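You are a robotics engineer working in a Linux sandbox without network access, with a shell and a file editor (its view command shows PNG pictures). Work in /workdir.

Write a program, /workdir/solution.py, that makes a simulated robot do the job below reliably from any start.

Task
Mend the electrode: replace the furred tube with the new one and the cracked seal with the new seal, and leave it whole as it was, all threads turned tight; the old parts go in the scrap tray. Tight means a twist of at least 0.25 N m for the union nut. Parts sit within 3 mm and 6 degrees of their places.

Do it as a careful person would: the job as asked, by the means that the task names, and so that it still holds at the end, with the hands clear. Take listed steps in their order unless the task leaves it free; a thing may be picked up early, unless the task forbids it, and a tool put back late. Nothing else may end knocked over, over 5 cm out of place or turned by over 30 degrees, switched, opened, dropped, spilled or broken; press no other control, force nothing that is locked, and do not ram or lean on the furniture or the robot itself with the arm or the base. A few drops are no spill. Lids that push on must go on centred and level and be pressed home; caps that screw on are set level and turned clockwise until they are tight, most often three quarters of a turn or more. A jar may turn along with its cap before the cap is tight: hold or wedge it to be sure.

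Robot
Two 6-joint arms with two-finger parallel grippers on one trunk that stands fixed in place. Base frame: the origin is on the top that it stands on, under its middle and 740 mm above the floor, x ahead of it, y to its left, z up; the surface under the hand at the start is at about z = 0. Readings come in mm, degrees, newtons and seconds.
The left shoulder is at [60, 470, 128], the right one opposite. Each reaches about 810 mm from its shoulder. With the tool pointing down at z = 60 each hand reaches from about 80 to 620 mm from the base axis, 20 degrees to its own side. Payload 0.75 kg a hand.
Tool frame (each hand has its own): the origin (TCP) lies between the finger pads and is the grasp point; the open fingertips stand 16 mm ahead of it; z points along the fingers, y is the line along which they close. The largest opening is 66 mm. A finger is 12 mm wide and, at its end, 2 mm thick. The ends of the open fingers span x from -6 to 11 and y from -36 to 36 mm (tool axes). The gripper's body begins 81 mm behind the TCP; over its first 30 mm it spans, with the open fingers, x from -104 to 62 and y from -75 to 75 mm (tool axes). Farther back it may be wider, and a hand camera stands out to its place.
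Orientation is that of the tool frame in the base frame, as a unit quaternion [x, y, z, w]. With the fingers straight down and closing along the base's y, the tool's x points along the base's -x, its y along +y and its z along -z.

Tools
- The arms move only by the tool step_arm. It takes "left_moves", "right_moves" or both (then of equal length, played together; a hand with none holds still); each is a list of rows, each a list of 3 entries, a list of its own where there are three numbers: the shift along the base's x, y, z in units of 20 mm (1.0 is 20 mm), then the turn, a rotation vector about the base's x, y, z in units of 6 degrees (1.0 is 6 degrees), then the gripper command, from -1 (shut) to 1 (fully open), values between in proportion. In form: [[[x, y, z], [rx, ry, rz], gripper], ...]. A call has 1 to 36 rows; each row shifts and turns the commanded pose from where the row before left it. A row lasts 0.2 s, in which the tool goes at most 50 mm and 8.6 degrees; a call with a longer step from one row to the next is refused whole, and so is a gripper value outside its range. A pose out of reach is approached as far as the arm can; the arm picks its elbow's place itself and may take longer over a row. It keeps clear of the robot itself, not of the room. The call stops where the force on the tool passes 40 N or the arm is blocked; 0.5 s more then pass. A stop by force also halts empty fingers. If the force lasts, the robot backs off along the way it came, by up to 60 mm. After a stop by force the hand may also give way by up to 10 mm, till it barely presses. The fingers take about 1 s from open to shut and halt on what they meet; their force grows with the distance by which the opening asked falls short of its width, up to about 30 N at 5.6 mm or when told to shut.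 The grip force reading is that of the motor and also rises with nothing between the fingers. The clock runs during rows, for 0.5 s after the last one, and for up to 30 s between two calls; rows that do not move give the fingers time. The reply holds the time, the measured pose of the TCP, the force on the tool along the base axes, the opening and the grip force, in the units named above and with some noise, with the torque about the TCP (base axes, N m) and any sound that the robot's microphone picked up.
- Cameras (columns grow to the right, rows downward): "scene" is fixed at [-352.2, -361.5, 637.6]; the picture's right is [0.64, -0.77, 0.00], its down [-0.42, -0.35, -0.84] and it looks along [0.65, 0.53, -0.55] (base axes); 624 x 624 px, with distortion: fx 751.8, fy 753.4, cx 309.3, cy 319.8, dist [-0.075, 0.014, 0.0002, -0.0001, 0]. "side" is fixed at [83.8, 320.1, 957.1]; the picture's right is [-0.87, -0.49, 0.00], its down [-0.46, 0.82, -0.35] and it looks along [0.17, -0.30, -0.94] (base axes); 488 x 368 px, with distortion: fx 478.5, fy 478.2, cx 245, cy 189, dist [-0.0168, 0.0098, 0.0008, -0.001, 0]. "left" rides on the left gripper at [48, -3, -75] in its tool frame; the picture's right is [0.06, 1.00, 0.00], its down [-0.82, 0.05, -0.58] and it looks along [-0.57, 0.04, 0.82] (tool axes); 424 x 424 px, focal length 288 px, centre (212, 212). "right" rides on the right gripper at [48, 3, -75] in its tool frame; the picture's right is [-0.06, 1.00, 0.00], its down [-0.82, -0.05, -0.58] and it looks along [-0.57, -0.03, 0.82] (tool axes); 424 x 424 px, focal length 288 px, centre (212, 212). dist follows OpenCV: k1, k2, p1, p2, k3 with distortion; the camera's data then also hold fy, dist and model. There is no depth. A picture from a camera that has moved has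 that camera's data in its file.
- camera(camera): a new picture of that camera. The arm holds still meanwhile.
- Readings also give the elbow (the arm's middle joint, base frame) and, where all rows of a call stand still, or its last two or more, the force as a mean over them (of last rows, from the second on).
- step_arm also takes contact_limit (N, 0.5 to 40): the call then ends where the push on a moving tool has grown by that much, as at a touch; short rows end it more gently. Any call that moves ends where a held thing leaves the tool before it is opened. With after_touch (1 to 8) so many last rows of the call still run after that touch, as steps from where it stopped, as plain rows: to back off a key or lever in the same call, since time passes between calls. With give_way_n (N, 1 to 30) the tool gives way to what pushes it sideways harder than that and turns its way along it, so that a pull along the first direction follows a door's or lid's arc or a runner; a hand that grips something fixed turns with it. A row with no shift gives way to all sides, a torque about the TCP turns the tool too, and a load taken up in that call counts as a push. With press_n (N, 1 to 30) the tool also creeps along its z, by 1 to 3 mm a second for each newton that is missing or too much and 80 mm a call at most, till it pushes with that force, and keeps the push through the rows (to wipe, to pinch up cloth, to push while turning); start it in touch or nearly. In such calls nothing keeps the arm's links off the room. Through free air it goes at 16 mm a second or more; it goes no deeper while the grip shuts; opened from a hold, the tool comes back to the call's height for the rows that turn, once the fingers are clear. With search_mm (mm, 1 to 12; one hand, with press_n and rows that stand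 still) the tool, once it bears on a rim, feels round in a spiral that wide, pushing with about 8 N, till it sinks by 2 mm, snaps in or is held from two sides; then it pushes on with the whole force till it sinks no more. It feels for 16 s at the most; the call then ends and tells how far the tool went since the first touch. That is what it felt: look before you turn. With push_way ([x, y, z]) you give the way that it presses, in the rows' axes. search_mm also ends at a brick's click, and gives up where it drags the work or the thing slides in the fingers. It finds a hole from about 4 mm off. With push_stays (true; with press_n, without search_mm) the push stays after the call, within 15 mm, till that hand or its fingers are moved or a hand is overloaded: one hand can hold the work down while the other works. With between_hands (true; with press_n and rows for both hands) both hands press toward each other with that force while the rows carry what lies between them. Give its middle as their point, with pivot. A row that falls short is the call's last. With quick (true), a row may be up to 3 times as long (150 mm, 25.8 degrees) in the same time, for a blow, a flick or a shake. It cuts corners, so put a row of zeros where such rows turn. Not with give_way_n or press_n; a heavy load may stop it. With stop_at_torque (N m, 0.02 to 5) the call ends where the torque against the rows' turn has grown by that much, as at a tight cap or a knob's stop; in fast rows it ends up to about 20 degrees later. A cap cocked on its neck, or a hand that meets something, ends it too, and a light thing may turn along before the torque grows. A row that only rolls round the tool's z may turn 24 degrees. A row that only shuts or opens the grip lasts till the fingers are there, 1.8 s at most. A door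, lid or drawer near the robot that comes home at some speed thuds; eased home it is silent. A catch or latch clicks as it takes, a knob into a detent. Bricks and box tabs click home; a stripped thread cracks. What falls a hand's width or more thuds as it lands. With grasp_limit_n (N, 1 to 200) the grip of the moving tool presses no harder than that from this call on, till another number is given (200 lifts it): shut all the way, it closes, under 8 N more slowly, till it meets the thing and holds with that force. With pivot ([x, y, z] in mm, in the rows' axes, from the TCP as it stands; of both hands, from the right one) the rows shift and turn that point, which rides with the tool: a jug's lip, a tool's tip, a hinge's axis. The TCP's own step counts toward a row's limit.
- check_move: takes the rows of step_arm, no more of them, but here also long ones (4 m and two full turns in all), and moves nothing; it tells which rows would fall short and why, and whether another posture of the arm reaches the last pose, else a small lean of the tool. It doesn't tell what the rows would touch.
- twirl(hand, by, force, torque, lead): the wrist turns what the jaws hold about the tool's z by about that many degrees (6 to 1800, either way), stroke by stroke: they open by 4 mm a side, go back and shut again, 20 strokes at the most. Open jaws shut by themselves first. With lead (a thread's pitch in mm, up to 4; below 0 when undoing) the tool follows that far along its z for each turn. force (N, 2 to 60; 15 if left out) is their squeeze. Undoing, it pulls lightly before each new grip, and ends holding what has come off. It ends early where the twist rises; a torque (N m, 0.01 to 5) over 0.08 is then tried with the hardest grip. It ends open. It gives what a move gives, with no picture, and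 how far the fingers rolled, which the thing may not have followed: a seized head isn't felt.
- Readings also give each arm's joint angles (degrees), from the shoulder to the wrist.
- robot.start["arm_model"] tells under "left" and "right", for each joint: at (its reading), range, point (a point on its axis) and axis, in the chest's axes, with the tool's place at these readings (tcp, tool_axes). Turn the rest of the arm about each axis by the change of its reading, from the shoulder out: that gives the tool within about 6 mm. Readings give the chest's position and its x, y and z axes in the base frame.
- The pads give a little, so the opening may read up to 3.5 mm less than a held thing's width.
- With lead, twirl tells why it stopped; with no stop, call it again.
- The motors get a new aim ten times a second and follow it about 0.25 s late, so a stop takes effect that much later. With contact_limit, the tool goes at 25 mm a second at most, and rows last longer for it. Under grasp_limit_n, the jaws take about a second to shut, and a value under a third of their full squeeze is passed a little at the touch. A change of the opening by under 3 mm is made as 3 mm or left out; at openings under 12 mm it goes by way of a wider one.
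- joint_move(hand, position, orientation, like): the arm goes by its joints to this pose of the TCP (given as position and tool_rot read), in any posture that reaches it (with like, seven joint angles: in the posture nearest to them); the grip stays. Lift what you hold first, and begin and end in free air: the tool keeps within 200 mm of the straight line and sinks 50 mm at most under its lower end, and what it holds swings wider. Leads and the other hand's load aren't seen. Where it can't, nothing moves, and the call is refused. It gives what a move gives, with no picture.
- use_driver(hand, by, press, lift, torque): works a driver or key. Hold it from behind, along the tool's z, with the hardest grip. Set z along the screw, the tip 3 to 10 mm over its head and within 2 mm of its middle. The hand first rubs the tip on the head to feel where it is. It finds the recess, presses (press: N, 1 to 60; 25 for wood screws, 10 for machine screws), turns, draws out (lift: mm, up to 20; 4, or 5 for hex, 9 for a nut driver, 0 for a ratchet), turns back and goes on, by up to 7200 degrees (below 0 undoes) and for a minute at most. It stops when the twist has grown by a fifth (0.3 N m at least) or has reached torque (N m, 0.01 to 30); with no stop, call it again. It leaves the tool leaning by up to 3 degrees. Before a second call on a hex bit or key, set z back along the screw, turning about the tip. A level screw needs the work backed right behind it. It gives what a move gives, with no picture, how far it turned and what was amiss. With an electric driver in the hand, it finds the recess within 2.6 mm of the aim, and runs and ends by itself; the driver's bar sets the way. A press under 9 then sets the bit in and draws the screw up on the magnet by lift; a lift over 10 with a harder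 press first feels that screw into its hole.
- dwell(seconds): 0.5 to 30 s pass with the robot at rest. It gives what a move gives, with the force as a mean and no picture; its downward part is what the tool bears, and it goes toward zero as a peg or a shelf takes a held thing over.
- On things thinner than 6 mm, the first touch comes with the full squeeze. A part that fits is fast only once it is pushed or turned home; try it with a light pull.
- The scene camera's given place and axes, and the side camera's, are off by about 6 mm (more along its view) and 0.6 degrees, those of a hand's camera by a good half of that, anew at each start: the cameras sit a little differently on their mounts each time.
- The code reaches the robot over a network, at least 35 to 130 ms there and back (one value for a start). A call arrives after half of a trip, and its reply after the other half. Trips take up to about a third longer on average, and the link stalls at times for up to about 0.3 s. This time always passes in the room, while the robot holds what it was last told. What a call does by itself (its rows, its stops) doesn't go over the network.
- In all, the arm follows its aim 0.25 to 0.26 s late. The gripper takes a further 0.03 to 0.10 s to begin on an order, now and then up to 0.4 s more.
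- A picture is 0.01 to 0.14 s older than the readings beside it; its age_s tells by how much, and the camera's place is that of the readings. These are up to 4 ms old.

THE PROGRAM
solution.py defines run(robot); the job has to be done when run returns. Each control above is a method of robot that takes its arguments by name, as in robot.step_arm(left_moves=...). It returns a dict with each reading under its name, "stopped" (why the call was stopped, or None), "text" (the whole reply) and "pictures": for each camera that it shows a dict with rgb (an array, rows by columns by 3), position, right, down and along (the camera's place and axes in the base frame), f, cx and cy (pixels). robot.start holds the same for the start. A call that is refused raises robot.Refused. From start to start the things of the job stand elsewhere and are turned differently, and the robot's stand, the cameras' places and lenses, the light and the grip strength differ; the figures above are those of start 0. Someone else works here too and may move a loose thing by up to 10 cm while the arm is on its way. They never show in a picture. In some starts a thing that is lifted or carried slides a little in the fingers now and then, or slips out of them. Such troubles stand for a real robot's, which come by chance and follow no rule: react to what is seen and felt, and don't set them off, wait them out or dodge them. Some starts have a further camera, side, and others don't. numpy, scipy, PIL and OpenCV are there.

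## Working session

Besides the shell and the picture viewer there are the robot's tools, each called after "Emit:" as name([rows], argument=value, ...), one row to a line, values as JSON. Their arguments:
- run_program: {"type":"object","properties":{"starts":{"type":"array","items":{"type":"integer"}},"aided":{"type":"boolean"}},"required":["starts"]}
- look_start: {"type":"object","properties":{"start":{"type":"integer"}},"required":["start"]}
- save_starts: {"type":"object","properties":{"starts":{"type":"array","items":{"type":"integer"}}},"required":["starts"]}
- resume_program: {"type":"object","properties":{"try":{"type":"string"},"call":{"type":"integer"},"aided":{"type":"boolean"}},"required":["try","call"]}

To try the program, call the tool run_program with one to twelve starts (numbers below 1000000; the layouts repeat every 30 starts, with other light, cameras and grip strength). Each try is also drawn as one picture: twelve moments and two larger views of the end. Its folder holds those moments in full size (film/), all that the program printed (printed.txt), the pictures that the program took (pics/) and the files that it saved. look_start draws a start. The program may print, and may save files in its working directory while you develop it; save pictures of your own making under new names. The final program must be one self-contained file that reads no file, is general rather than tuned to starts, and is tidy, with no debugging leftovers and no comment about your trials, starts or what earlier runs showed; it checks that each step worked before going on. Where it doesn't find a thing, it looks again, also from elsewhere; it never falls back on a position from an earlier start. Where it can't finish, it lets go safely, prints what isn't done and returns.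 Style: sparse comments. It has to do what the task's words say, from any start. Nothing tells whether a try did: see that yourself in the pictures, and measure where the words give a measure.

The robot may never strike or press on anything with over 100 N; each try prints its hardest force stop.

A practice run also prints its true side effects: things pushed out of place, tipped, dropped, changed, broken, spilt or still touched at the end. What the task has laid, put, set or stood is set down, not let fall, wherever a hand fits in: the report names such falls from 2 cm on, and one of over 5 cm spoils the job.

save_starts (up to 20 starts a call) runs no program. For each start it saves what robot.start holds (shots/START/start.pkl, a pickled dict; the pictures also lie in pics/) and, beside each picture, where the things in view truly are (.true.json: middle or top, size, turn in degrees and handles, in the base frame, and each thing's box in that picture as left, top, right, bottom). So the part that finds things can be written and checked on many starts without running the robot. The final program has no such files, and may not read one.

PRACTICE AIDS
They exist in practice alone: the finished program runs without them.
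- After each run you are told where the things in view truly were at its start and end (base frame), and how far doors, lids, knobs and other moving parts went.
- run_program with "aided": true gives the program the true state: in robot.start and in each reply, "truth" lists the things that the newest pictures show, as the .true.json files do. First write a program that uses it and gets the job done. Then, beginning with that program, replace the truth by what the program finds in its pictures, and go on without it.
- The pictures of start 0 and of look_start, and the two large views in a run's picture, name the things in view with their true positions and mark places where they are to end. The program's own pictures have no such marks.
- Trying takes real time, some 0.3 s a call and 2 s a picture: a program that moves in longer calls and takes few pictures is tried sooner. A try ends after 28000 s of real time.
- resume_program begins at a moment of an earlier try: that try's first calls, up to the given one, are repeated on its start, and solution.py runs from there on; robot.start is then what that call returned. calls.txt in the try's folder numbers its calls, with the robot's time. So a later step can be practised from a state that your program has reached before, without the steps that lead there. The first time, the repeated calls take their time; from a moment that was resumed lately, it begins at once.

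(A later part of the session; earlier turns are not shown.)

View /workdir/v/m.png

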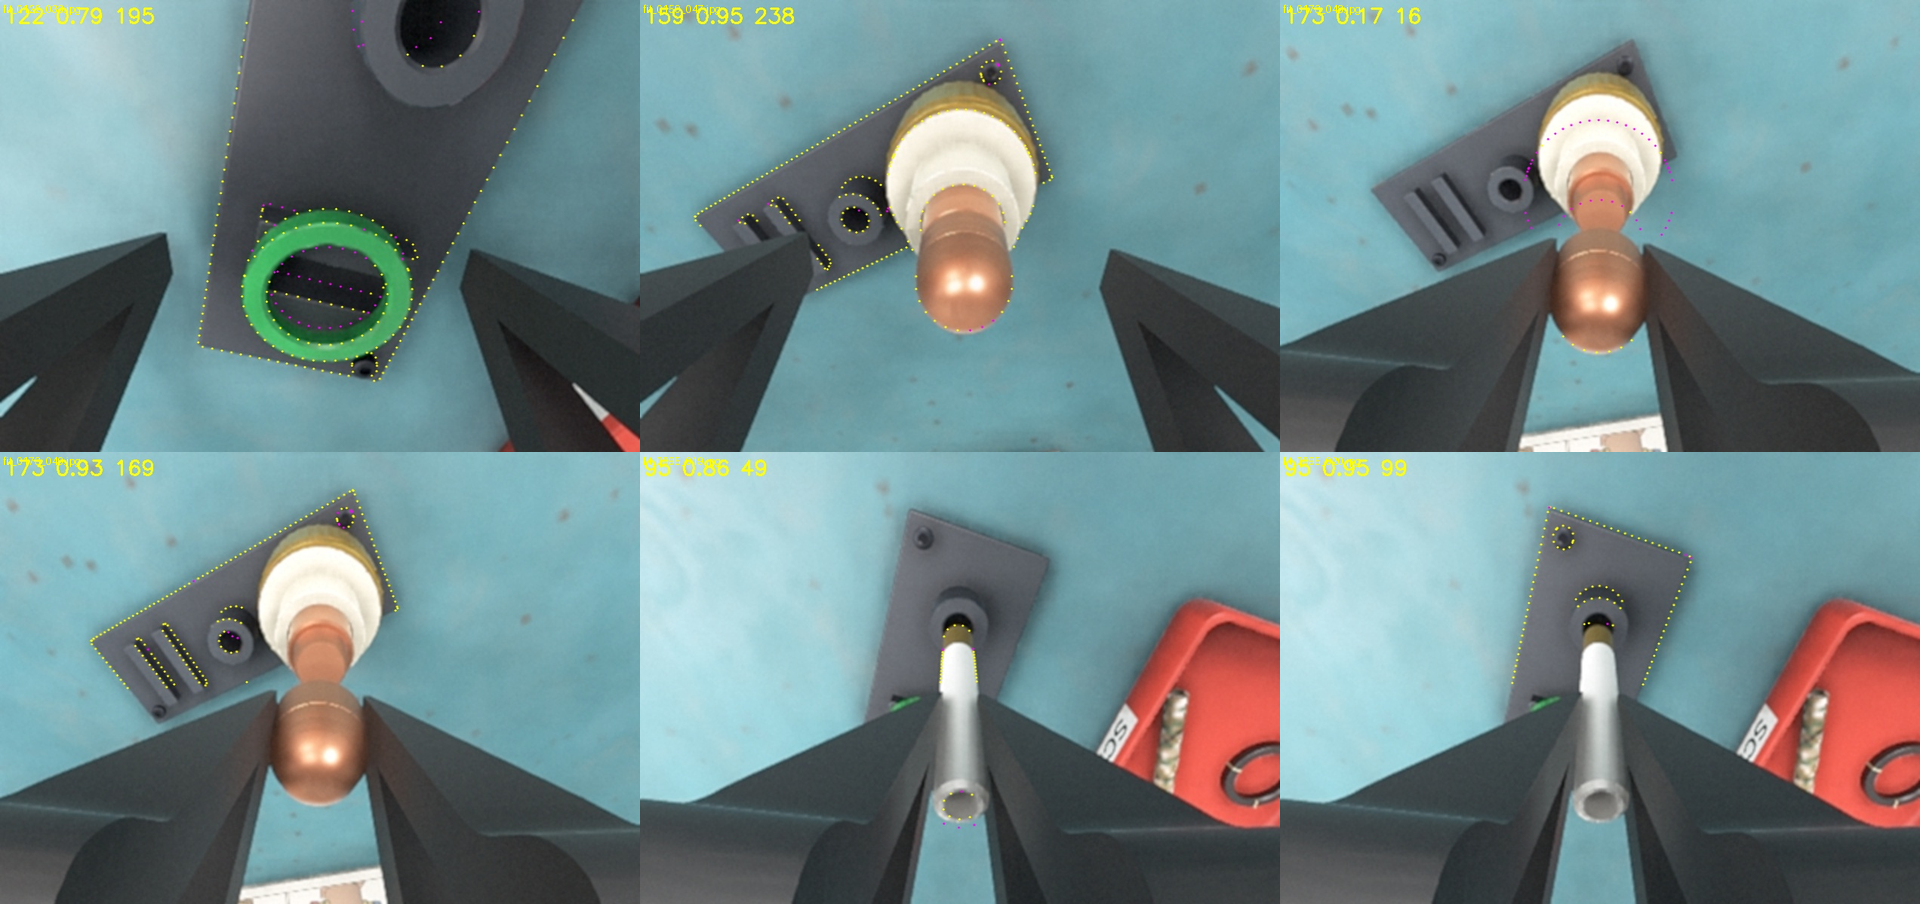

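```bash
cd /workdir; ls; ls src dev; cat mk.sh; wc -l src/* dev/*.py; cat src/a_geom.py src/b_solid.py
```

```text
dev
mk.sh
mont.py
pics
runs
shots
solution.py
src
start0
summ.py
v
dev:
a1.py
a2.py
a3.py
a4.py
a5.py
a6.py
a7.py
a8.py
a9.py
ba.py
ba1.pkl
ba2.py
base0.py
bp.py
common.py
dbg.py
e1.py
e2.py
e3.py
e4.py
e5.py
e6.py
e7.py
e8.py
e9.py
kin0.py
lib.py
mod0.py
plot.py
tr.py
vis0.py

src:
a_geom.py
b_solid.py
c_view.py
d_model.py
e_hand.py
g_job.py
#!/bin/bash
cd /workdir; cat src/[a-g]_*.py dev/dbg.py "$@" > solution.py
   79 src/a_geom.py
  110 src/b_solid.py
  123 src/c_view.py
   31 src/d_model.py
  233 src/e_hand.py
  135 src/g_job.py
   21 dev/a1.py
   13 dev/a2.py
   21 dev/a3.py
   52 dev/a4.py
   20 dev/a5.py
   14 dev/a6.py
   16 dev/a7.py
   18 dev/a8.py
   22 dev/a9.py
   25 dev/ba.py
   39 dev/ba2.py
   30 dev/base0.py
   12 dev/bp.py
   16 dev/common.py
   42 dev/dbg.py
   15 dev/e1.py
   21 dev/e2.py
   16 dev/e3.py
   21 dev/e4.py
   30 dev/e5.py
   17 dev/e6.py
   44 dev/e7.py
   36 dev/e8.py
   98 dev/e9.py
   29 dev/kin0.py
   15 dev/lib.py
   29 dev/mod0.py
   14 dev/plot.py
   15 dev/tr.py
  201 dev/vis0.py
 1673 total
"""Mends a spot-welding electrode: swaps its cooling tube and its seal, and closes it again."""
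import itertools

import cv2
import numpy as np
from scipy.spatial.transform import Rotation as Rot


class Trouble(Exception):
    """A step did not work."""


# ---------------------------------------------------------------- poses (mm, degrees)

UP = np.array([0.0, 0.0, 1.0])


def pose(p=(0, 0, 0), rv=(0, 0, 0)):
    T = np.eye(4)
    T[:3, :3] = Rot.from_rotvec(np.array(rv, float), degrees=True).as_matrix()
    T[:3, 3] = p
    return T


def inv(T):
    M = np.eye(4)
    M[:3, :3] = T[:3, :3].T
    M[:3, 3] = -T[:3, :3].T @ T[:3, 3]
    return M


def apply(T, P):
    return np.asarray(P, float) @ T[:3, :3].T + T[:3, 3]


def rotvec(T):
    return Rot.from_matrix(T[:3, :3]).as_rotvec(degrees=True)


def unit(v):
    return v / (np.linalg.norm(v, axis=-1, keepdims=True) + 1e-12)


def norm(v):
    return float(np.linalg.norm(v))


def gap(A, B):
    """Shift and turn that lead from pose A to pose B."""
    return np.r_[B[:3, 3] - A[:3, 3], rotvec(B @ inv(A))]


def moved(T, step):
    M = pose(rv=step[3:]) @ T
    M[:3, 3] = T[:3, 3] + step[:3]
    return M


def raised(T, dz):
    return pose((0, 0, dz)) @ T


def tool_pose(p, heading, tilt=0.0):
    """Fingers down, leaning by tilt toward the heading, which is also the way the camera looks."""
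    return pose(p, (0, 0, heading)) @ pose(rv=(0, 180 - tilt, 0))


def bearing(v):
    return float(np.degrees(np.arctan2(v[1], v[0])))


def wrap(angle):
    return (angle + 180) % 360 - 180


def lean(T):
    return float(np.degrees(np.arccos(np.clip(T[2, 2], -1, 1))))


# ---------------------------------------------------------------- solids

# Colours of upward faces, and how bright the sides are beside them.
TABLE, BLUE, BLACK, SCREW = (58, 88, 95, 1), (61, 89, 116, 0.68), (45, 52, 57, 0.62), (26, 29, 34, 0.9)
COPPER, BRASS, GOLD = (85, 62, 50, 1), (92, 88, 48, 0.72), (150, 125, 50, 1)
IVORY, WHITE, GREEN = (135, 135, 122, 0.94), (150, 152, 150, 0.95), (65, 160, 92, 0.5)
RED, AZURE, ORANGE = (150, 55, 50, 1), (55, 95, 160, 1), (140, 110, 95, 0.75)
RUBBER, UNKNOWN = (45, 48, 48, 0.8), (0, 0, 0, 0)


class Solid:
    """A box (half sizes a, b), a tube (radii a, b) or a ball (radius a); edges tells whether to look for its outline."""

    def __init__(self, kind, T, a, b, h, colour, edges=True):
        self.kind, self.T, self.a, self.b, self.h, self.colour, self.edges = kind, T, a, b, h, colour, edges

    def hit(self, rays):
        """Distance along each ray from the origin, and the shade of the face met."""
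        o, d = -self.T[:3, 3] @ self.T[:3, :3], rays @ self.T[:3, :3]
        d = np.where(np.abs(d) < 1e-9, 1e-9, d)
        if self.kind == 'ball':
            mid = -d @ o
            q = mid * mid - o @ o + self.a ** 2
            return np.where((q > 0) & (mid > 0), mid - np.sqrt(np.abs(q)), np.inf), np.ones(len(d))

        def span(r):
            flat = (d[:, :2] ** 2).sum(1)
            mid = -(d[:, :2] @ o[:2]) / flat
            q = mid * mid - (o[:2] @ o[:2] - r * r) / flat
            half = np.where(q > 0, np.sqrt(np.abs(q)), -1e6)
            return mid - half, mid + half

        z0, z1 = np.sort([-o[2] / d[:, 2], (self.h - o[2]) / d[:, 2]], axis=0)
        if self.kind == 'box':
            half = np.array([self.a, self.b])
            near, far = np.sort([(-half - o[:2]) / d[:, :2], (half - o[:2]) / d[:, :2]], axis=0)
            s0, s1 = near.max(1), far.min(1)
        else:
            s0, s1 = span(self.a)
        t, shade = np.maximum(z0, s0), np.where(z0 > s0, 1.0, self.colour[3])
        if self.kind == 'tube' and self.b:
            i0, i1 = span(self.b)
            hole = (t > i0) & (t < i1)
            t, shade = np.where(hole, i1, t), np.where(hole, 0.35, shade)
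        return np.where((t < np.minimum(z1, s1)) & (t > 0), t, np.inf), shade

    def outline(self, step):
        """Points on the edges and on the silhouette seen from the origin, with their tangents."""
        o = -self.T[:3, 3] @ self.T[:3, :3]
        a, b, h = self.a, self.b, self.h
        points, tangents = [], []

        def line(p, q):
            p, q = np.array(p, float), np.array(q, float)
            n = max(int(round(norm(q - p), 1) / step), 1)
            points.append(p + np.outer((np.arange(n) + 0.5) / n, q - p))
            tangents.append(np.tile(unit(q - p), (n, 1)))

        def circle(centre, r, u=(1, 0, 0), v=(0, 1, 0)):
            n = max(int(2 * np.pi * round(r, 1) / step), 10)
            w = np.arange(n)[:, None] * 2 * np.pi / n
            points.append(centre + r * (np.cos(w) * u + np.sin(w) * v))
            tangents.append(np.cos(w) * v - np.sin(w) * u)

        if self.kind == 'box':
            corners = [(a, b), (-a, b), (-a, -b), (a, -b)]
            for p, q in zip(corners, corners[1:] + corners[:1]):
                line((*p, 0), (*q, 0))
                line((*p, h), (*q, h))
                line((*p, 0), (*p, h))
        elif self.kind == 'ball':
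            k, u = a * a / (o @ o), unit(np.cross(o, [0.1, 0.9, 0.3]))
            circle(o * k, a * np.sqrt(abs(1 - k)), u, np.cross(unit(o), u))
        else:
            for r, z in itertools.product((a, b) if b else (a,), (0, h)):
                circle(UP * z, r)
            far = norm(o[:2])
            for side in (1, -1) if far > a else ():
                w = np.arctan2(o[1], o[0]) + side * np.arccos(a / far)
                line((a * np.cos(w), a * np.sin(w), 0), (a * np.cos(w), a * np.sin(w), h))
        return apply(self.T, np.vstack(points)), np.vstack(tangents) @ self.T[:3, :3].T


def box(x, y, sx, sy, z0, z1, colour, edges=True):
    return Solid('box', pose((x, y, z0)), sx / 2, sy / 2, z1 - z0, colour, edges)


def tube(outer, bore, z0, z1, colour, x=0, y=0, edges=True):
    return Solid('tube', pose((x, y, z0)), outer / 2, bore / 2, z1 - z0, colour, edges)


def placed(solids, T):
    return [Solid(s.kind, T @ s.T, s.a, s.b, s.h, s.colour, s.edges) for s in solids]


def hiding(solids, T, margin=1.0):
    return [Solid(s.kind, T @ s.T, s.a + margin, s.b + margin if s.kind == 'box' else 0, s.h, UNKNOWN, False)
            for s in solids]


def cast(solids, rays):
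    depth, which = np.full(len(rays), np.inf), np.full(len(rays), -1)
    colour = np.tile(np.array(TABLE[:3], float), (len(rays), 1))
    for i, solid in enumerate(solids):
        t, shade = solid.hit(rays)
        near = t < depth
        depth[near], which[near], colour[near] = t[near], i, np.outer(shade[near], solid.colour[:3])
    return depth, colour, which
```

```bash
cd /workdir; cat src/c_view.py src/d_model.py
```

```text
# ---------------------------------------------------------------- fitting solids to a picture

# Hue counts for more than brightness, which shading changes.
HUE = 2.2 * np.eye(3) - 1.2 / 3


class View:
    def __init__(self, picture):
        rgb = np.ascontiguousarray(picture['rgb'])
        self.K = np.array([[picture['f'], 0, picture['cx'] - 0.5],
                           [0, picture.get('fy', picture['f']), picture['cy'] - 0.5], [0, 0, 1]])
        if 'dist' in picture:
            rgb = cv2.undistort(rgb, self.K, np.array(picture['dist'], float))
        self.rgb = rgb
        self.img = cv2.GaussianBlur(rgb.astype(np.float32), (0, 0), 0.6)
        axes = np.array([picture['right'], picture['down'], picture['along']]).T
        self.T = pose(picture['position'], Rot.from_matrix(axes).as_rotvec(degrees=True))
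        self.blind = np.zeros(rgb.shape[:2], bool)

    def pixels(self, P):
        q = P @ self.K.T
        return q[..., :2] / np.maximum(q[..., 2:], 1e-3)

    def rays(self, uv):
        return unit(np.c_[uv, np.ones(len(uv))] @ np.linalg.inv(self.K).T)

    def normals(self, P, tangents):
        return unit(self.pixels(P + 0.1 * tangents) - self.pixels(P))[:, ::-1] * [1, -1]

    def shows(self, P):
        uv = self.pixels(P)
        ok = (P[:, 2] > 10) & (uv > 3).all(1) & (uv < np.array(self.blind.shape[::-1]) - 4).all(1)
        ok[ok] = ~self.blind[uv[ok, 1].astype(int), uv[ok, 0].astype(int)]
        return ok

    def sample(self, uv):
        uv = uv.astype(np.float32)
        return cv2.remap(self.img, uv[..., 0], uv[..., 1], cv2.INTER_LINEAR, borderMode=cv2.BORDER_REPLICATE)

    def edges(self, solids, others=(), step=2.5):
        """Visible edge points of solids in the camera's frame, their image normals and expected contrast."""
        parts = [s.outline(step) for s in solids if s.edges]
        P, tangents = np.vstack([p for p, _ in parts]), np.vstack([t for _, t in parts])
        keep = self.shows(P)
        P, uv, n = P[keep], self.pixels(P[keep]), self.normals(P[keep], tangents[keep])
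        everything = list(solids) + list(others)
        depth, colour, which = cast(everything, self.rays(np.vstack([uv + k * n for k in (-1.6, -0.3, 0.3, 1.6)])))
        depth, which = depth.reshape(4, -1)[1:3], which.reshape(4, -1)
        tone = np.log(colour.reshape(4, -1, 3) + 15) @ HUE
        change, far = tone[2] - tone[1], np.linalg.norm(P, axis=1)
        size = np.linalg.norm(change, axis=1)
        ok = (np.abs(depth - far).min(0) < 3.5) & (depth.min(0) > far - 5) & (size > 0.15)
        ok &= np.linalg.norm(tone[3] - tone[0] - change, axis=1) < 0.75 * size
        ok &= np.array([s.colour != UNKNOWN for s in everything] + [True])[which].all(0)
        return P[ok], n[ok], unit(change[ok])

    def response(self, uv, n, change, reach):
        s = np.arange(-reach - 1, reach + 1.01, 0.5)
        profile = self.sample(uv[:, None] + s[None, :, None] * n[:, None])
        level = cv2.blur(profile, (9, 1))[:, 2:-2] + 15
        rise = ((profile[:, 4:] - profile[:, :-4]) / level) @ HUE
        along = np.einsum('nsc,nc->ns', rise, change)
        slope = np.einsum('nsc,nc->ns', profile[:, 3:-1] - profile[:, 1:-3], change @ HUE / level.mean(1))
        return s[2:-2], along * np.clip(along / (np.linalg.norm(rise, axis=2) + 1e-6), 0, 1), slope

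    def match(self, uv, n, change, reach):
        """For each edge point, the way along its normal to the picture's edge, and a weight."""
        s, strength, slope = self.response(uv, n, change, reach)
        peak = np.zeros_like(strength)
        top = (slope[:, 1:-1] >= slope[:, :-2]) & (slope[:, 1:-1] > slope[:, 2:])
        peak[:, 1:-1] = top * np.tanh(strength[:, 1:-1] / 0.35) * np.exp(-0.5 * (s[1:-1] / reach) ** 2)
        i, k = np.arange(len(uv)), np.clip(peak.argmax(1), 1, len(s) - 2)
        a, b, c = slope[i, k - 1], slope[i, k], slope[i, k + 1]
        shift = s[k] + 0.25 * np.clip((c - a) / np.maximum(2 * b - a - c, 1e-6), -1, 1)
        return shift, (peak[i, k] > 0.1) * np.clip(strength[i, k] / 0.2, 0, 1)

    def slide(self, P, n, change, reach):
        """Turn about the camera that best lays the edge points on the picture's edges."""
        uv = self.pixels(P)
        s, strength, _ = self.response(uv, n, change, int(reach * 1.5) + 10)
        strength = cv2.dilate(np.tanh(np.maximum(strength, 0) / 0.3), np.ones((1, 5)))
        strength -= cv2.blur(strength, (31, 1))
        grid = np.arange(-reach, reach + 1, 2.0)
        shifts = np.stack(np.meshgrid(grid, grid), -1).reshape(-1, 2)
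        index = np.clip(np.rint((shifts @ n.T - s[0]) * 2).astype(int), 0, len(s) - 1)
        best = shifts[strength[np.arange(len(uv)), index].mean(1).argmax()]
        return pose(rv=np.degrees(np.cross(*self.rays(uv.mean(0) + np.array([[0, 0], best])))))

    def fit(self, T, edges_at, sigma, frame=None, reach=0):
        """Refines the pose T (camera frame) of a thing whose edges are edges_at(T).

        sigma tells how far it may shift and turn along the axes of frame (the camera's if left out).
        Returns the pose, the share of edge points that lie on edges of the picture, and their number.
        """
        first, frame = T, np.eye(4) if frame is None else frame
        stiffness = np.diag(np.array(sigma, float) ** -2)
        for r in (reach, reach // 2) if reach > 8 else ():
            P, n, change = edges_at(T)
            if len(P) >= 10:
                T = self.slide(P, n, change, r) @ T
        for r in (7, 5, 4, 3, 2.5, 2):
            P, n, change = edges_at(T)
            if len(P) < 10:
                return first, 0.0, 0
            shift, weight = self.match(self.pixels(P), n, change, r)
            goal, local = self.pixels(P) + shift[:, None] * n, apply(inv(T), P)
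            for _ in range(3):
                P = apply(T, local)
                uv = self.pixels(P)
                error = ((goal - uv) * n).sum(1)
                g = np.c_[n * self.K[0, 0], -((uv - self.K[:2, 2]) * n).sum(1)] / P[:, 2:] @ frame[:3, :3]
                J = np.c_[g, np.radians(np.cross(apply(inv(frame), P), g))]
                w = weight / (1 + (error / (0.2 * r)) ** 2)
                off = gap(np.eye(4), inv(frame) @ T @ inv(first) @ frame)
                x = np.linalg.solve(J.T @ (J * w[:, None]) + stiffness, J.T @ (w * error) - stiffness @ off)
                T = frame @ pose(x[:3], x[3:]) @ inv(frame) @ T
        good = (weight > 0.3) & (np.abs(error) < 1)
        return T, float(good.mean()), int(good.sum())

    def fit_solids(self, T, solids, others, sigma, frame=None, reach=0, step=2.5):
        return self.fit(T, lambda X: self.edges(placed(solids, X), others, step), sigma, frame, reach)


# ---------------------------------------------------------------- the things of the job

def holder_solids():
    solids = [box(0, 0, 68, 96, 0, 25.6, BLUE), box(0, 0, 40, 40, 0, 29.5, ORANGE),
              tube(39.5, 0, 29.5, 72, COPPER), tube(38, 0, 72, 85, UNKNOWN, edges=False)]
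    solids += [tube(9.5, 0, 25.6, 30.2, SCREW, x, y) for x in (24, -24) for y in (38, -38)]
    for turn, colour in ((-90, AZURE), (90, RED)):
        nipple = [tube(9.7, 0, 34, 40.5, colour), tube(10, 0, 19, 34, UNKNOWN, edges=False)]
        solids += placed(nipple, pose((0, 0, 48.4), (turn, 0, 0)))
    return solids


def plate_solids(middle, length, socket, rails):
    solids = [box(0, middle, 51.8, length, 0, 5.8, BLACK), tube(19.8, 10, 5.8, 25.3, BLACK, y=socket)]
    solids += [box(0, rails + y, 33.7, 6, 5.8, 14, BLACK) for y in (8, -8)]
    return solids + [tube(6.8, 0, 5.8, 9, SCREW, -19 * k, middle + k * (length / 2 - 6.9)) for k in (1, -1)]


HOLDER = holder_solids()
STAND = plate_solids(-28, 111.8, 0, -50)
REST = plate_solids(-42, 139.8, -44, -84) + [tube(31.7, 22, 5.8, 25.3, BLACK)]
NUT = [tube(47, 0, 8, 36, UNKNOWN, edges=False), tube(46.5, 0, 36, 41, GOLD, edges=False),
       tube(44.2, 0, 42.1, 45.3, IVORY), tube(29.3, 21.4, 45.3, 69.5, IVORY)]
SHANK = [tube(20, 0, 0, 92, COPPER, edges=False), Solid('ball', pose((0, 0, 97)), 9.7, 0, 0, COPPER)]
HEAD = NUT + SHANK
OLD_TUBE = [tube(9, 0, 0, 85, UNKNOWN, edges=False)]
OLD_SEAL = [tube(35, 25, 0, 6, RUBBER)]
NEW_TUBE = [tube(9, 5.5, 0, 85, WHITE)]
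NEW_SEAL = [tube(35, 25, 0, 6, GREEN)]
```

```bash
cd /workdir; cat src/e_hand.py src/g_job.py
```

```text
# ---------------------------------------------------------------- an arm with its hand and camera

JOINTS = [0, 1, 3, 4, 5, 6]
OPEN = 66.0
# A fully open finger's outline as its camera sees it, and the rest of its bulk (tool frame).
FINGER = np.array([[13.8, 47.8, -13.3], [8.4, 33.2, 16.3], [-1.6, 32.9, 15.5], [-20.2, 38.0, -36.7]])
FINGER_ROOT = np.array([[16, 53, -22], [20, 110, -30], [10, 110, -60], [-30, 38, -60], [14, 33, -40]])
# How much error (mm squared) a move of each joint is expected to leave.
JOINT_COST = np.array([0.08, 0.8, 0.25, 0.03, 0.05, 0.02])


class Hand:
    """Poses given to and taken from a hand are true ones: its readings, corrected by what its camera saw."""

    def __init__(self, link, name):
        self.link, self.name = link, name
        start = link.last
        model, chest = start['arm_model'][name], np.array(start['chest position'])
        self.zero = np.array(model['at'])[JOINTS]
        self.range = np.array(model['range'])[JOINTS]
        self.points = np.array(model['point'])[JOINTS] + chest
        self.axes = unit(np.array(model['axis'])[JOINTS])
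        self.home = pose(np.array(model['tcp']) + chest,
                         Rot.from_matrix(np.array(model['tool_axes']).T).as_rotvec(degrees=True))
        self.shoulder = self.points[1]
        self.span = norm(self.points[2] - self.points[1]) + norm(self.points[4] - self.points[2])
        self.wrist = apply(inv(self.home), self.points[4])
        self.command = self.reading()
        self.grip = OPEN
        self.friction = np.array([0.25, 1.0, 0.5, 0.18, 0.3, 0.15])
        self.bias = np.array([0, -0.8, -0.5, 0, -0.1, 0])
        self.way = np.zeros(6)
        self.error = np.zeros(6)
        self.mount = inv(self.reading()) @ View(start['pictures'][name]).T

    def read(self, key):
        return self.link.last[f'{self.name}_{key}']

    def reading(self):
        return pose(self.read('position'), Rot.from_quat(self.read('tool_rot')).as_rotvec(degrees=True))

    def pose(self):
        return moved(self.reading(), self.error)

    def width(self):
        return self.read('grip_width')

    def forward(self, q):
        T, axes, points = np.eye(4), [], []
        for axis, point, angle in zip(self.axes, self.points, q - self.zero):
            axes.append(T[:3, :3] @ axis)
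            points.append(apply(T, point))
            turn = pose(rv=axis * angle)
            turn[:3, 3] = point - turn[:3, :3] @ point
            T = T @ turn
        T = T @ self.home
        return T, np.vstack([np.radians(np.cross(axes, T[:3, 3] - np.array(points))).T, np.array(axes).T])

    def joints(self, T, q=None):
        q = np.array(self.read('joint angles'))[JOINTS] if q is None else q
        for _ in range(25):
            now, J = self.forward(q)
            step = gap(now, T)
            if np.abs(step).max() < 0.005:
                break
            q = q + np.clip(np.linalg.solve(J.T @ J + 1e-4 * np.eye(6), J.T @ step), -15, 15)
        return q

    def spare_reach(self, T):
        return self.span - norm(apply(T, self.wrist) - self.shoulder)

    def outward(self, p):
        return bearing(np.asarray(p)[:2] - self.shoulder[:2])

    def send(self, aims, still=0, **options):
        """Plays the commanded poses as rows; returns why the call was stopped, if it was."""
        rows, grip = [], float(np.clip(2 * self.grip / OPEN - 1, -1, 1))
        for aim in aims:
            step = gap(self.command, aim)
            parts = int(max(norm(step[:3]) / 45, norm(step[3:]) / 8.2)) + 1
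            rows += [[(step[:3] / parts / 20).tolist(), (step[3:] / parts / 6).tolist(), grip]] * parts
            self.command = aim
        return self.play(rows + [[[0, 0, 0], [0, 0, 0], grip]] * still, **options)

    def twist(self):
        return self.read('joint angles')[6]

    def roll(self, twist, rate=22.0, **options):
        """Turns the last joint alone to this angle, which grows anticlockwise as seen from above."""
        angle = self.twist() - twist
        n, grip = int(abs(angle) / rate) + 1, float(np.clip(2 * self.grip / OPEN - 1, -1, 1))
        row = [[0, 0, 0], (self.command[:3, 2] * angle / n / 6).tolist(), grip]
        self.command = self.command @ pose(rv=(0, 0, angle))
        return self.play([row] * n, **options)

    def jump(self, goal):
        """A move by the joints in free air; after it the commanded pose is known exactly."""
        self.command = self.aim(self.joints(moved(goal, -self.error)), 0)
        self.link.call('joint_move', hand=self.name, position=self.command[:3, 3].tolist(),
                       orientation=Rot.from_matrix(self.command[:3, :3]).as_quat().tolist())

    def play(self, rows, **options):
        for i in range(0, len(rows), 36):
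            reply = self.link.call('step_arm', **{f'{self.name}_moves': rows[i:i + 36]}, **options)
            if reply['stopped'] or 'out of reach' in reply['text']:
                self.command = self.reading()
                return reply['stopped'] or 'out of reach'
        return None

    def aim(self, q, way):
        """The command that brings the joints to q when they get there moving the given ways."""
        return self.forward(q + self.bias + self.friction * way)[0]

    def glide(self, *goals, speed=22.0, **options):
        """Straight lines through the goals, at speed mm a row."""
        now = self.reading()
        q, aims = self.joints(now), []
        for goal in goals:
            step = gap(now, moved(goal, -self.error))
            n = int(max(norm(step[:3]) / speed, norm(step[3:]) / 6.5)) + 1
            for k in range(1, n + 1):
                last, q = q, self.joints(moved(now, step * k / n), q)
                self.way = np.tanh((q - last) * n / 0.3)
                aims.append(self.aim(q, self.way))
            now = moved(now, step)
        return self.send(aims, **options)

    def miss(self, goal, point):
        """Where a point of the tool, and the tool's attitude, fall short of the goal."""
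        return gap(self.pose() @ pose(point), goal @ pose(point))

    def settle(self, goal, point=(0, 0, 0), across=0.6, height=1.5, tries=10):
        """Small moves in free air, against the joints' friction, until the tool's point is at the goal."""
        scale = np.array([1, 1, across / height, 0.7, 0.7, 0.25])
        for _ in range(tries):
            miss = self.miss(goal, point)
            if norm(miss[:2]) < across and abs(miss[2]) < height and norm(miss[3:5]) < 1.2:
                return True
            q = self.joints(self.reading())
            T, J = self.forward(q)
            J[:3] += np.radians(np.cross(J[3:].T, T[:3, :3] @ np.array(point, float))).T
            step = self.fewest_joints(J * scale[:, None], miss * scale)
            way = np.sign(step)
            stopped = self.send([self.aim(q + step, way)])
            if stopped:
                return False
            short = np.clip(q + step - self.joints(self.reading()), -0.6, 0.6) * np.abs(way)
            turned = way * self.way < 0
            self.friction = np.clip(self.friction + 0.15 * short * way * turned, 0.05, 1.6)
            self.bias += short * np.where(turned, 0.3, 0.5)
            self.way = np.where(way != 0, way, self.way)
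        return False

    @staticmethod
    def fewest_joints(J, miss):
        best, least = np.zeros(6), np.inf
        for used in map(np.array, itertools.product((False, True), repeat=6)):
            if used.any():
                step = np.zeros(6)
                step[used] = np.linalg.solve(J[:, used].T @ J[:, used] + 0.01 * np.eye(used.sum()), J[:, used].T @ miss)
                cost = norm(miss - J @ step) ** 2 + JOINT_COST[used].sum()
                if cost < least:
                    best, least = step, cost
        return best

    def relax(self):
        """Takes the wind-up out of the arm, so that it stays where it is."""
        self.send([self.aim(self.joints(self.reading()), 0)])

    def set_grip(self, width, force=200):
        self.grip = width
        self.send([], still=3, grasp_limit_n=force)

    def look(self):
        view = View(self.link.call('camera', camera=self.name)['pictures'][self.name])
        view.reading = self.reading()
        blind = np.zeros(view.blind.shape, np.uint8)
        for side in (-1, 1):
            bulk = apply(inv(self.mount), self.finger(np.vstack([FINGER, FINGER_ROOT]), side))
            cv2.fillConvexPoly(blind, cv2.convexHull(view.pixels(bulk).astype(np.int32)), 1)
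        view.blind = cv2.dilate(blind, np.ones((9, 9))) > 0
        return view

    def finger(self, points, side):
        return (points + [0, (self.width() - OPEN) / 2, 0]) * [1, side, 1]

    def calibrate(self):
        """Finds the camera's true place on the hand from the outline of the open fingers."""
        view = self.look()
        given = inv(view.T) @ view.reading
        view.blind[:] = False
        points, tangents = [], []
        for side, (i, n) in itertools.product((-1, 1), ((0, 16), (1, 8), (2, 22))):
            a, b = self.finger(FINGER[i:i + 2], side)
            points.append(a + np.linspace(0.1, 0.9, n)[:, None] * (b - a))
            tangents.append(np.tile(unit(b - a) * -side, (n, 1)))
        points, tangents = np.vstack(points), np.vstack(tangents)

        def edges_at(T):
            P, D = apply(T, points), tangents @ T[:3, :3].T
            keep = view.shows(P)
            return P[keep], view.normals(P[keep], D[keep]), np.tile(unit(np.ones(3)), (keep.sum(), 1))

        fits = [view.fit(pose((0, 0, along)) @ given, edges_at, (4, 4, 6, 0.25, 0.25, 0.25), reach=24)
                for along in (0, -4, 4, -8, 8, -12, 12)]
        T, share, _ = max(fits, key=lambda f: round(f[1], 1))
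        if share > 0.6:
            self.mount = inv(T)
        return share > 0.6

    def camera(self, view):
        return moved(view.reading, self.error) @ self.mount

    def locate(self, view, solids, others=(), reach=14):
        """Corrects the hand's pose by fixed solids (base frame) in its picture; others are in the camera's frame."""
        T, share, count = view.fit_solids(inv(self.camera(view)), solids, others, (6, 6, 6, 2, 2, 2), reach=reach)
        if share < 0.5 or count < 50:
            return False
        self.error = gap(view.reading, inv(T) @ inv(self.mount))
        return True


class Link:
    def __init__(self, robot):
        self.robot, self.last = robot, robot.start

    def call(self, name, **arguments):
        reply = getattr(self.robot, name)(**arguments)
        if 'left_position' in reply:
            self.last = reply
        return reply


# ---------------------------------------------------------------- the job

# Heights of a part's foot above the table.
HEAD_SEAT, HEAD_PARKED, TUBE_SEAT, SEAL_SEAT = 66, 5.8, 40, 82
NUT_TRAVEL = 7


class Site:
    """A fixture, and the loose things that are known to sit on it."""

    def __init__(self, T, solids):
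        self.T, self.fixed, self.loose, self.errors = T, solids, {}, {}

    def solids(self):
        return placed(self.fixed + [s for group in self.loose.values() for s in group], self.T)

    def put(self, name, solids, z, y=0):
        self.loose[name] = placed(solids, pose((0, y, z)))

    def at(self, z, y=0):
        return apply(self.T, (0, y, z))


class Grasp:
    """How a hand takes an upright part: the point pad of the tool meets the part's axis at this height."""

    def __init__(self, hand, solids, height, pad, tilt):
        self.hand, self.solids = hand, solids
        self.G = inv(tool_pose((0, 0, height), 0, tilt) @ pose(np.negative(pad)))

    def tool(self, foot):
        """The tool's pose for the part standing upright with its foot here."""
        return pose(foot, (0, 0, self.hand.outward(foot))) @ inv(self.G)

    def part(self):
        return self.hand.pose() @ self.G

    def foot(self):
        return self.part()[:3, 3]

    def settle(self, foot, **options):
        return self.hand.settle(self.tool(foot), self.G[:3, 3], **options)


class Job:
    def __init__(self, robot):
        self.link = Link(robot)
        self.hands = [Hand(self.link, 'left'), Hand(self.link, 'right')]

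    def park(self, hand):
        side = np.sign(hand.shoulder[1])
        hand.jump(tool_pose(hand.shoulder * [1, 1, 0] + (200, -140 * side, 280), -35 * side))

    def plan(self, solids, height, pad, feet, hands=None):
        """The hand and the least tilt with which a part can be brought to all these places."""
        for tilt, hand in itertools.product(range(0, 60), hands or self.hands):
            grasp = Grasp(hand, solids, height, pad, tilt)
            if all(hand.spare_reach(grasp.tool(foot)) > 18 for foot in feet):
                return grasp
        raise Trouble('the things stand out of reach')

    def sight(self, hand, site, held=None, reach=12):
        view = hand.look()
        others = []
        if held:
            C = inv(hand.mount)
            if any(s.edges for s in held.solids):
                T, share, count = view.fit_solids(C @ held.G, held.solids, (), (3, 1, 3, 1.5, 5, 0.01), frame=C, step=1.5)
                note('held', share, count, gap(held.G, hand.mount @ T))
                if share > 0.5:
                    held.G = hand.mount @ T
            others = hiding(held.solids, C @ held.G)
        ok = hand.locate(view, site.solids(), others, reach)
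        note('sight', ok, hand.error, held.foot() if held else '', truth(self.link.seen, 'shank', 'tube', 'seal'))
        if ok:
            site.errors[hand.name] = hand.error
        return ok

    def arrive(self, hand, site, goal, held=None):
        hand.error = site.errors.get(hand.name, hand.error)
        hand.glide(goal)
        if not self.sight(hand, site, held, reach=36):
            raise Trouble('lost sight of a fixture')

    def undo_nut(self):
        hand, holder = self.main, self.holder

        def at(z):
            return tool_pose(holder.at(z), hand.outward(holder.at(z)))

        hand.jump(at(215))
        hand.calibrate()
        self.arrive(hand, holder, at(215))
        hand.glide(at(135), speed=12)
        self.sight(hand, holder)
        hand.glide(at(110), speed=8)
        hand.settle(at(110))
        hand.relax()
        for _ in range(5):
            hand.roll(-160)
            hand.set_grip(0)
            hand.roll(160)
            hand.set_grip(OPEN)
        hand.roll(0)
        holder.put('nut', NUT, HEAD_SEAT + NUT_TRAVEL)

    def park_head(self):
        hand, holder, rest = self.main, self.holder, self.rest
        head = self.plan(HEAD, 98, (2, 0, 0), [holder.at(140)], [hand])
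        hand.glide(head.tool(holder.at(HEAD_SEAT)), speed=8)
        self.sight(hand, holder)
        head.settle(holder.at(HEAD_SEAT))
        hand.relax()
        hand.set_grip(0)
        head.G = inv(hand.pose()) @ pose(holder.at(HEAD_SEAT), (0, 0, hand.outward(holder.at(0))))
        hand.glide(head.tool(holder.at(90)), speed=5)
        hand.glide(head.tool(holder.at(145)), speed=10)
        del holder.loose['nut'], holder.loose['shank']
        hand.glide(head.tool(rest.at(145)))
        self.arrive(hand, rest, head.tool(rest.at(60)), head)
        hand.glide(head.tool(rest.at(36)), speed=8)
        self.sight(hand, rest, head)
        head.settle(rest.at(31))
        self.sight(hand, rest, head)
        head.settle(rest.at(31))
        hand.glide(head.tool(rest.at(15)), speed=4)
        self.sight(hand, rest, head)
        hand.glide(head.tool(rest.at(HEAD_PARKED - 3)), speed=4)
        self.sight(hand, rest, head)
        hand.relax()
        hand.set_grip(45)
        hand.glide(raised(hand.pose(), 110))
        rest.put('head', HEAD, HEAD_PARKED)
```

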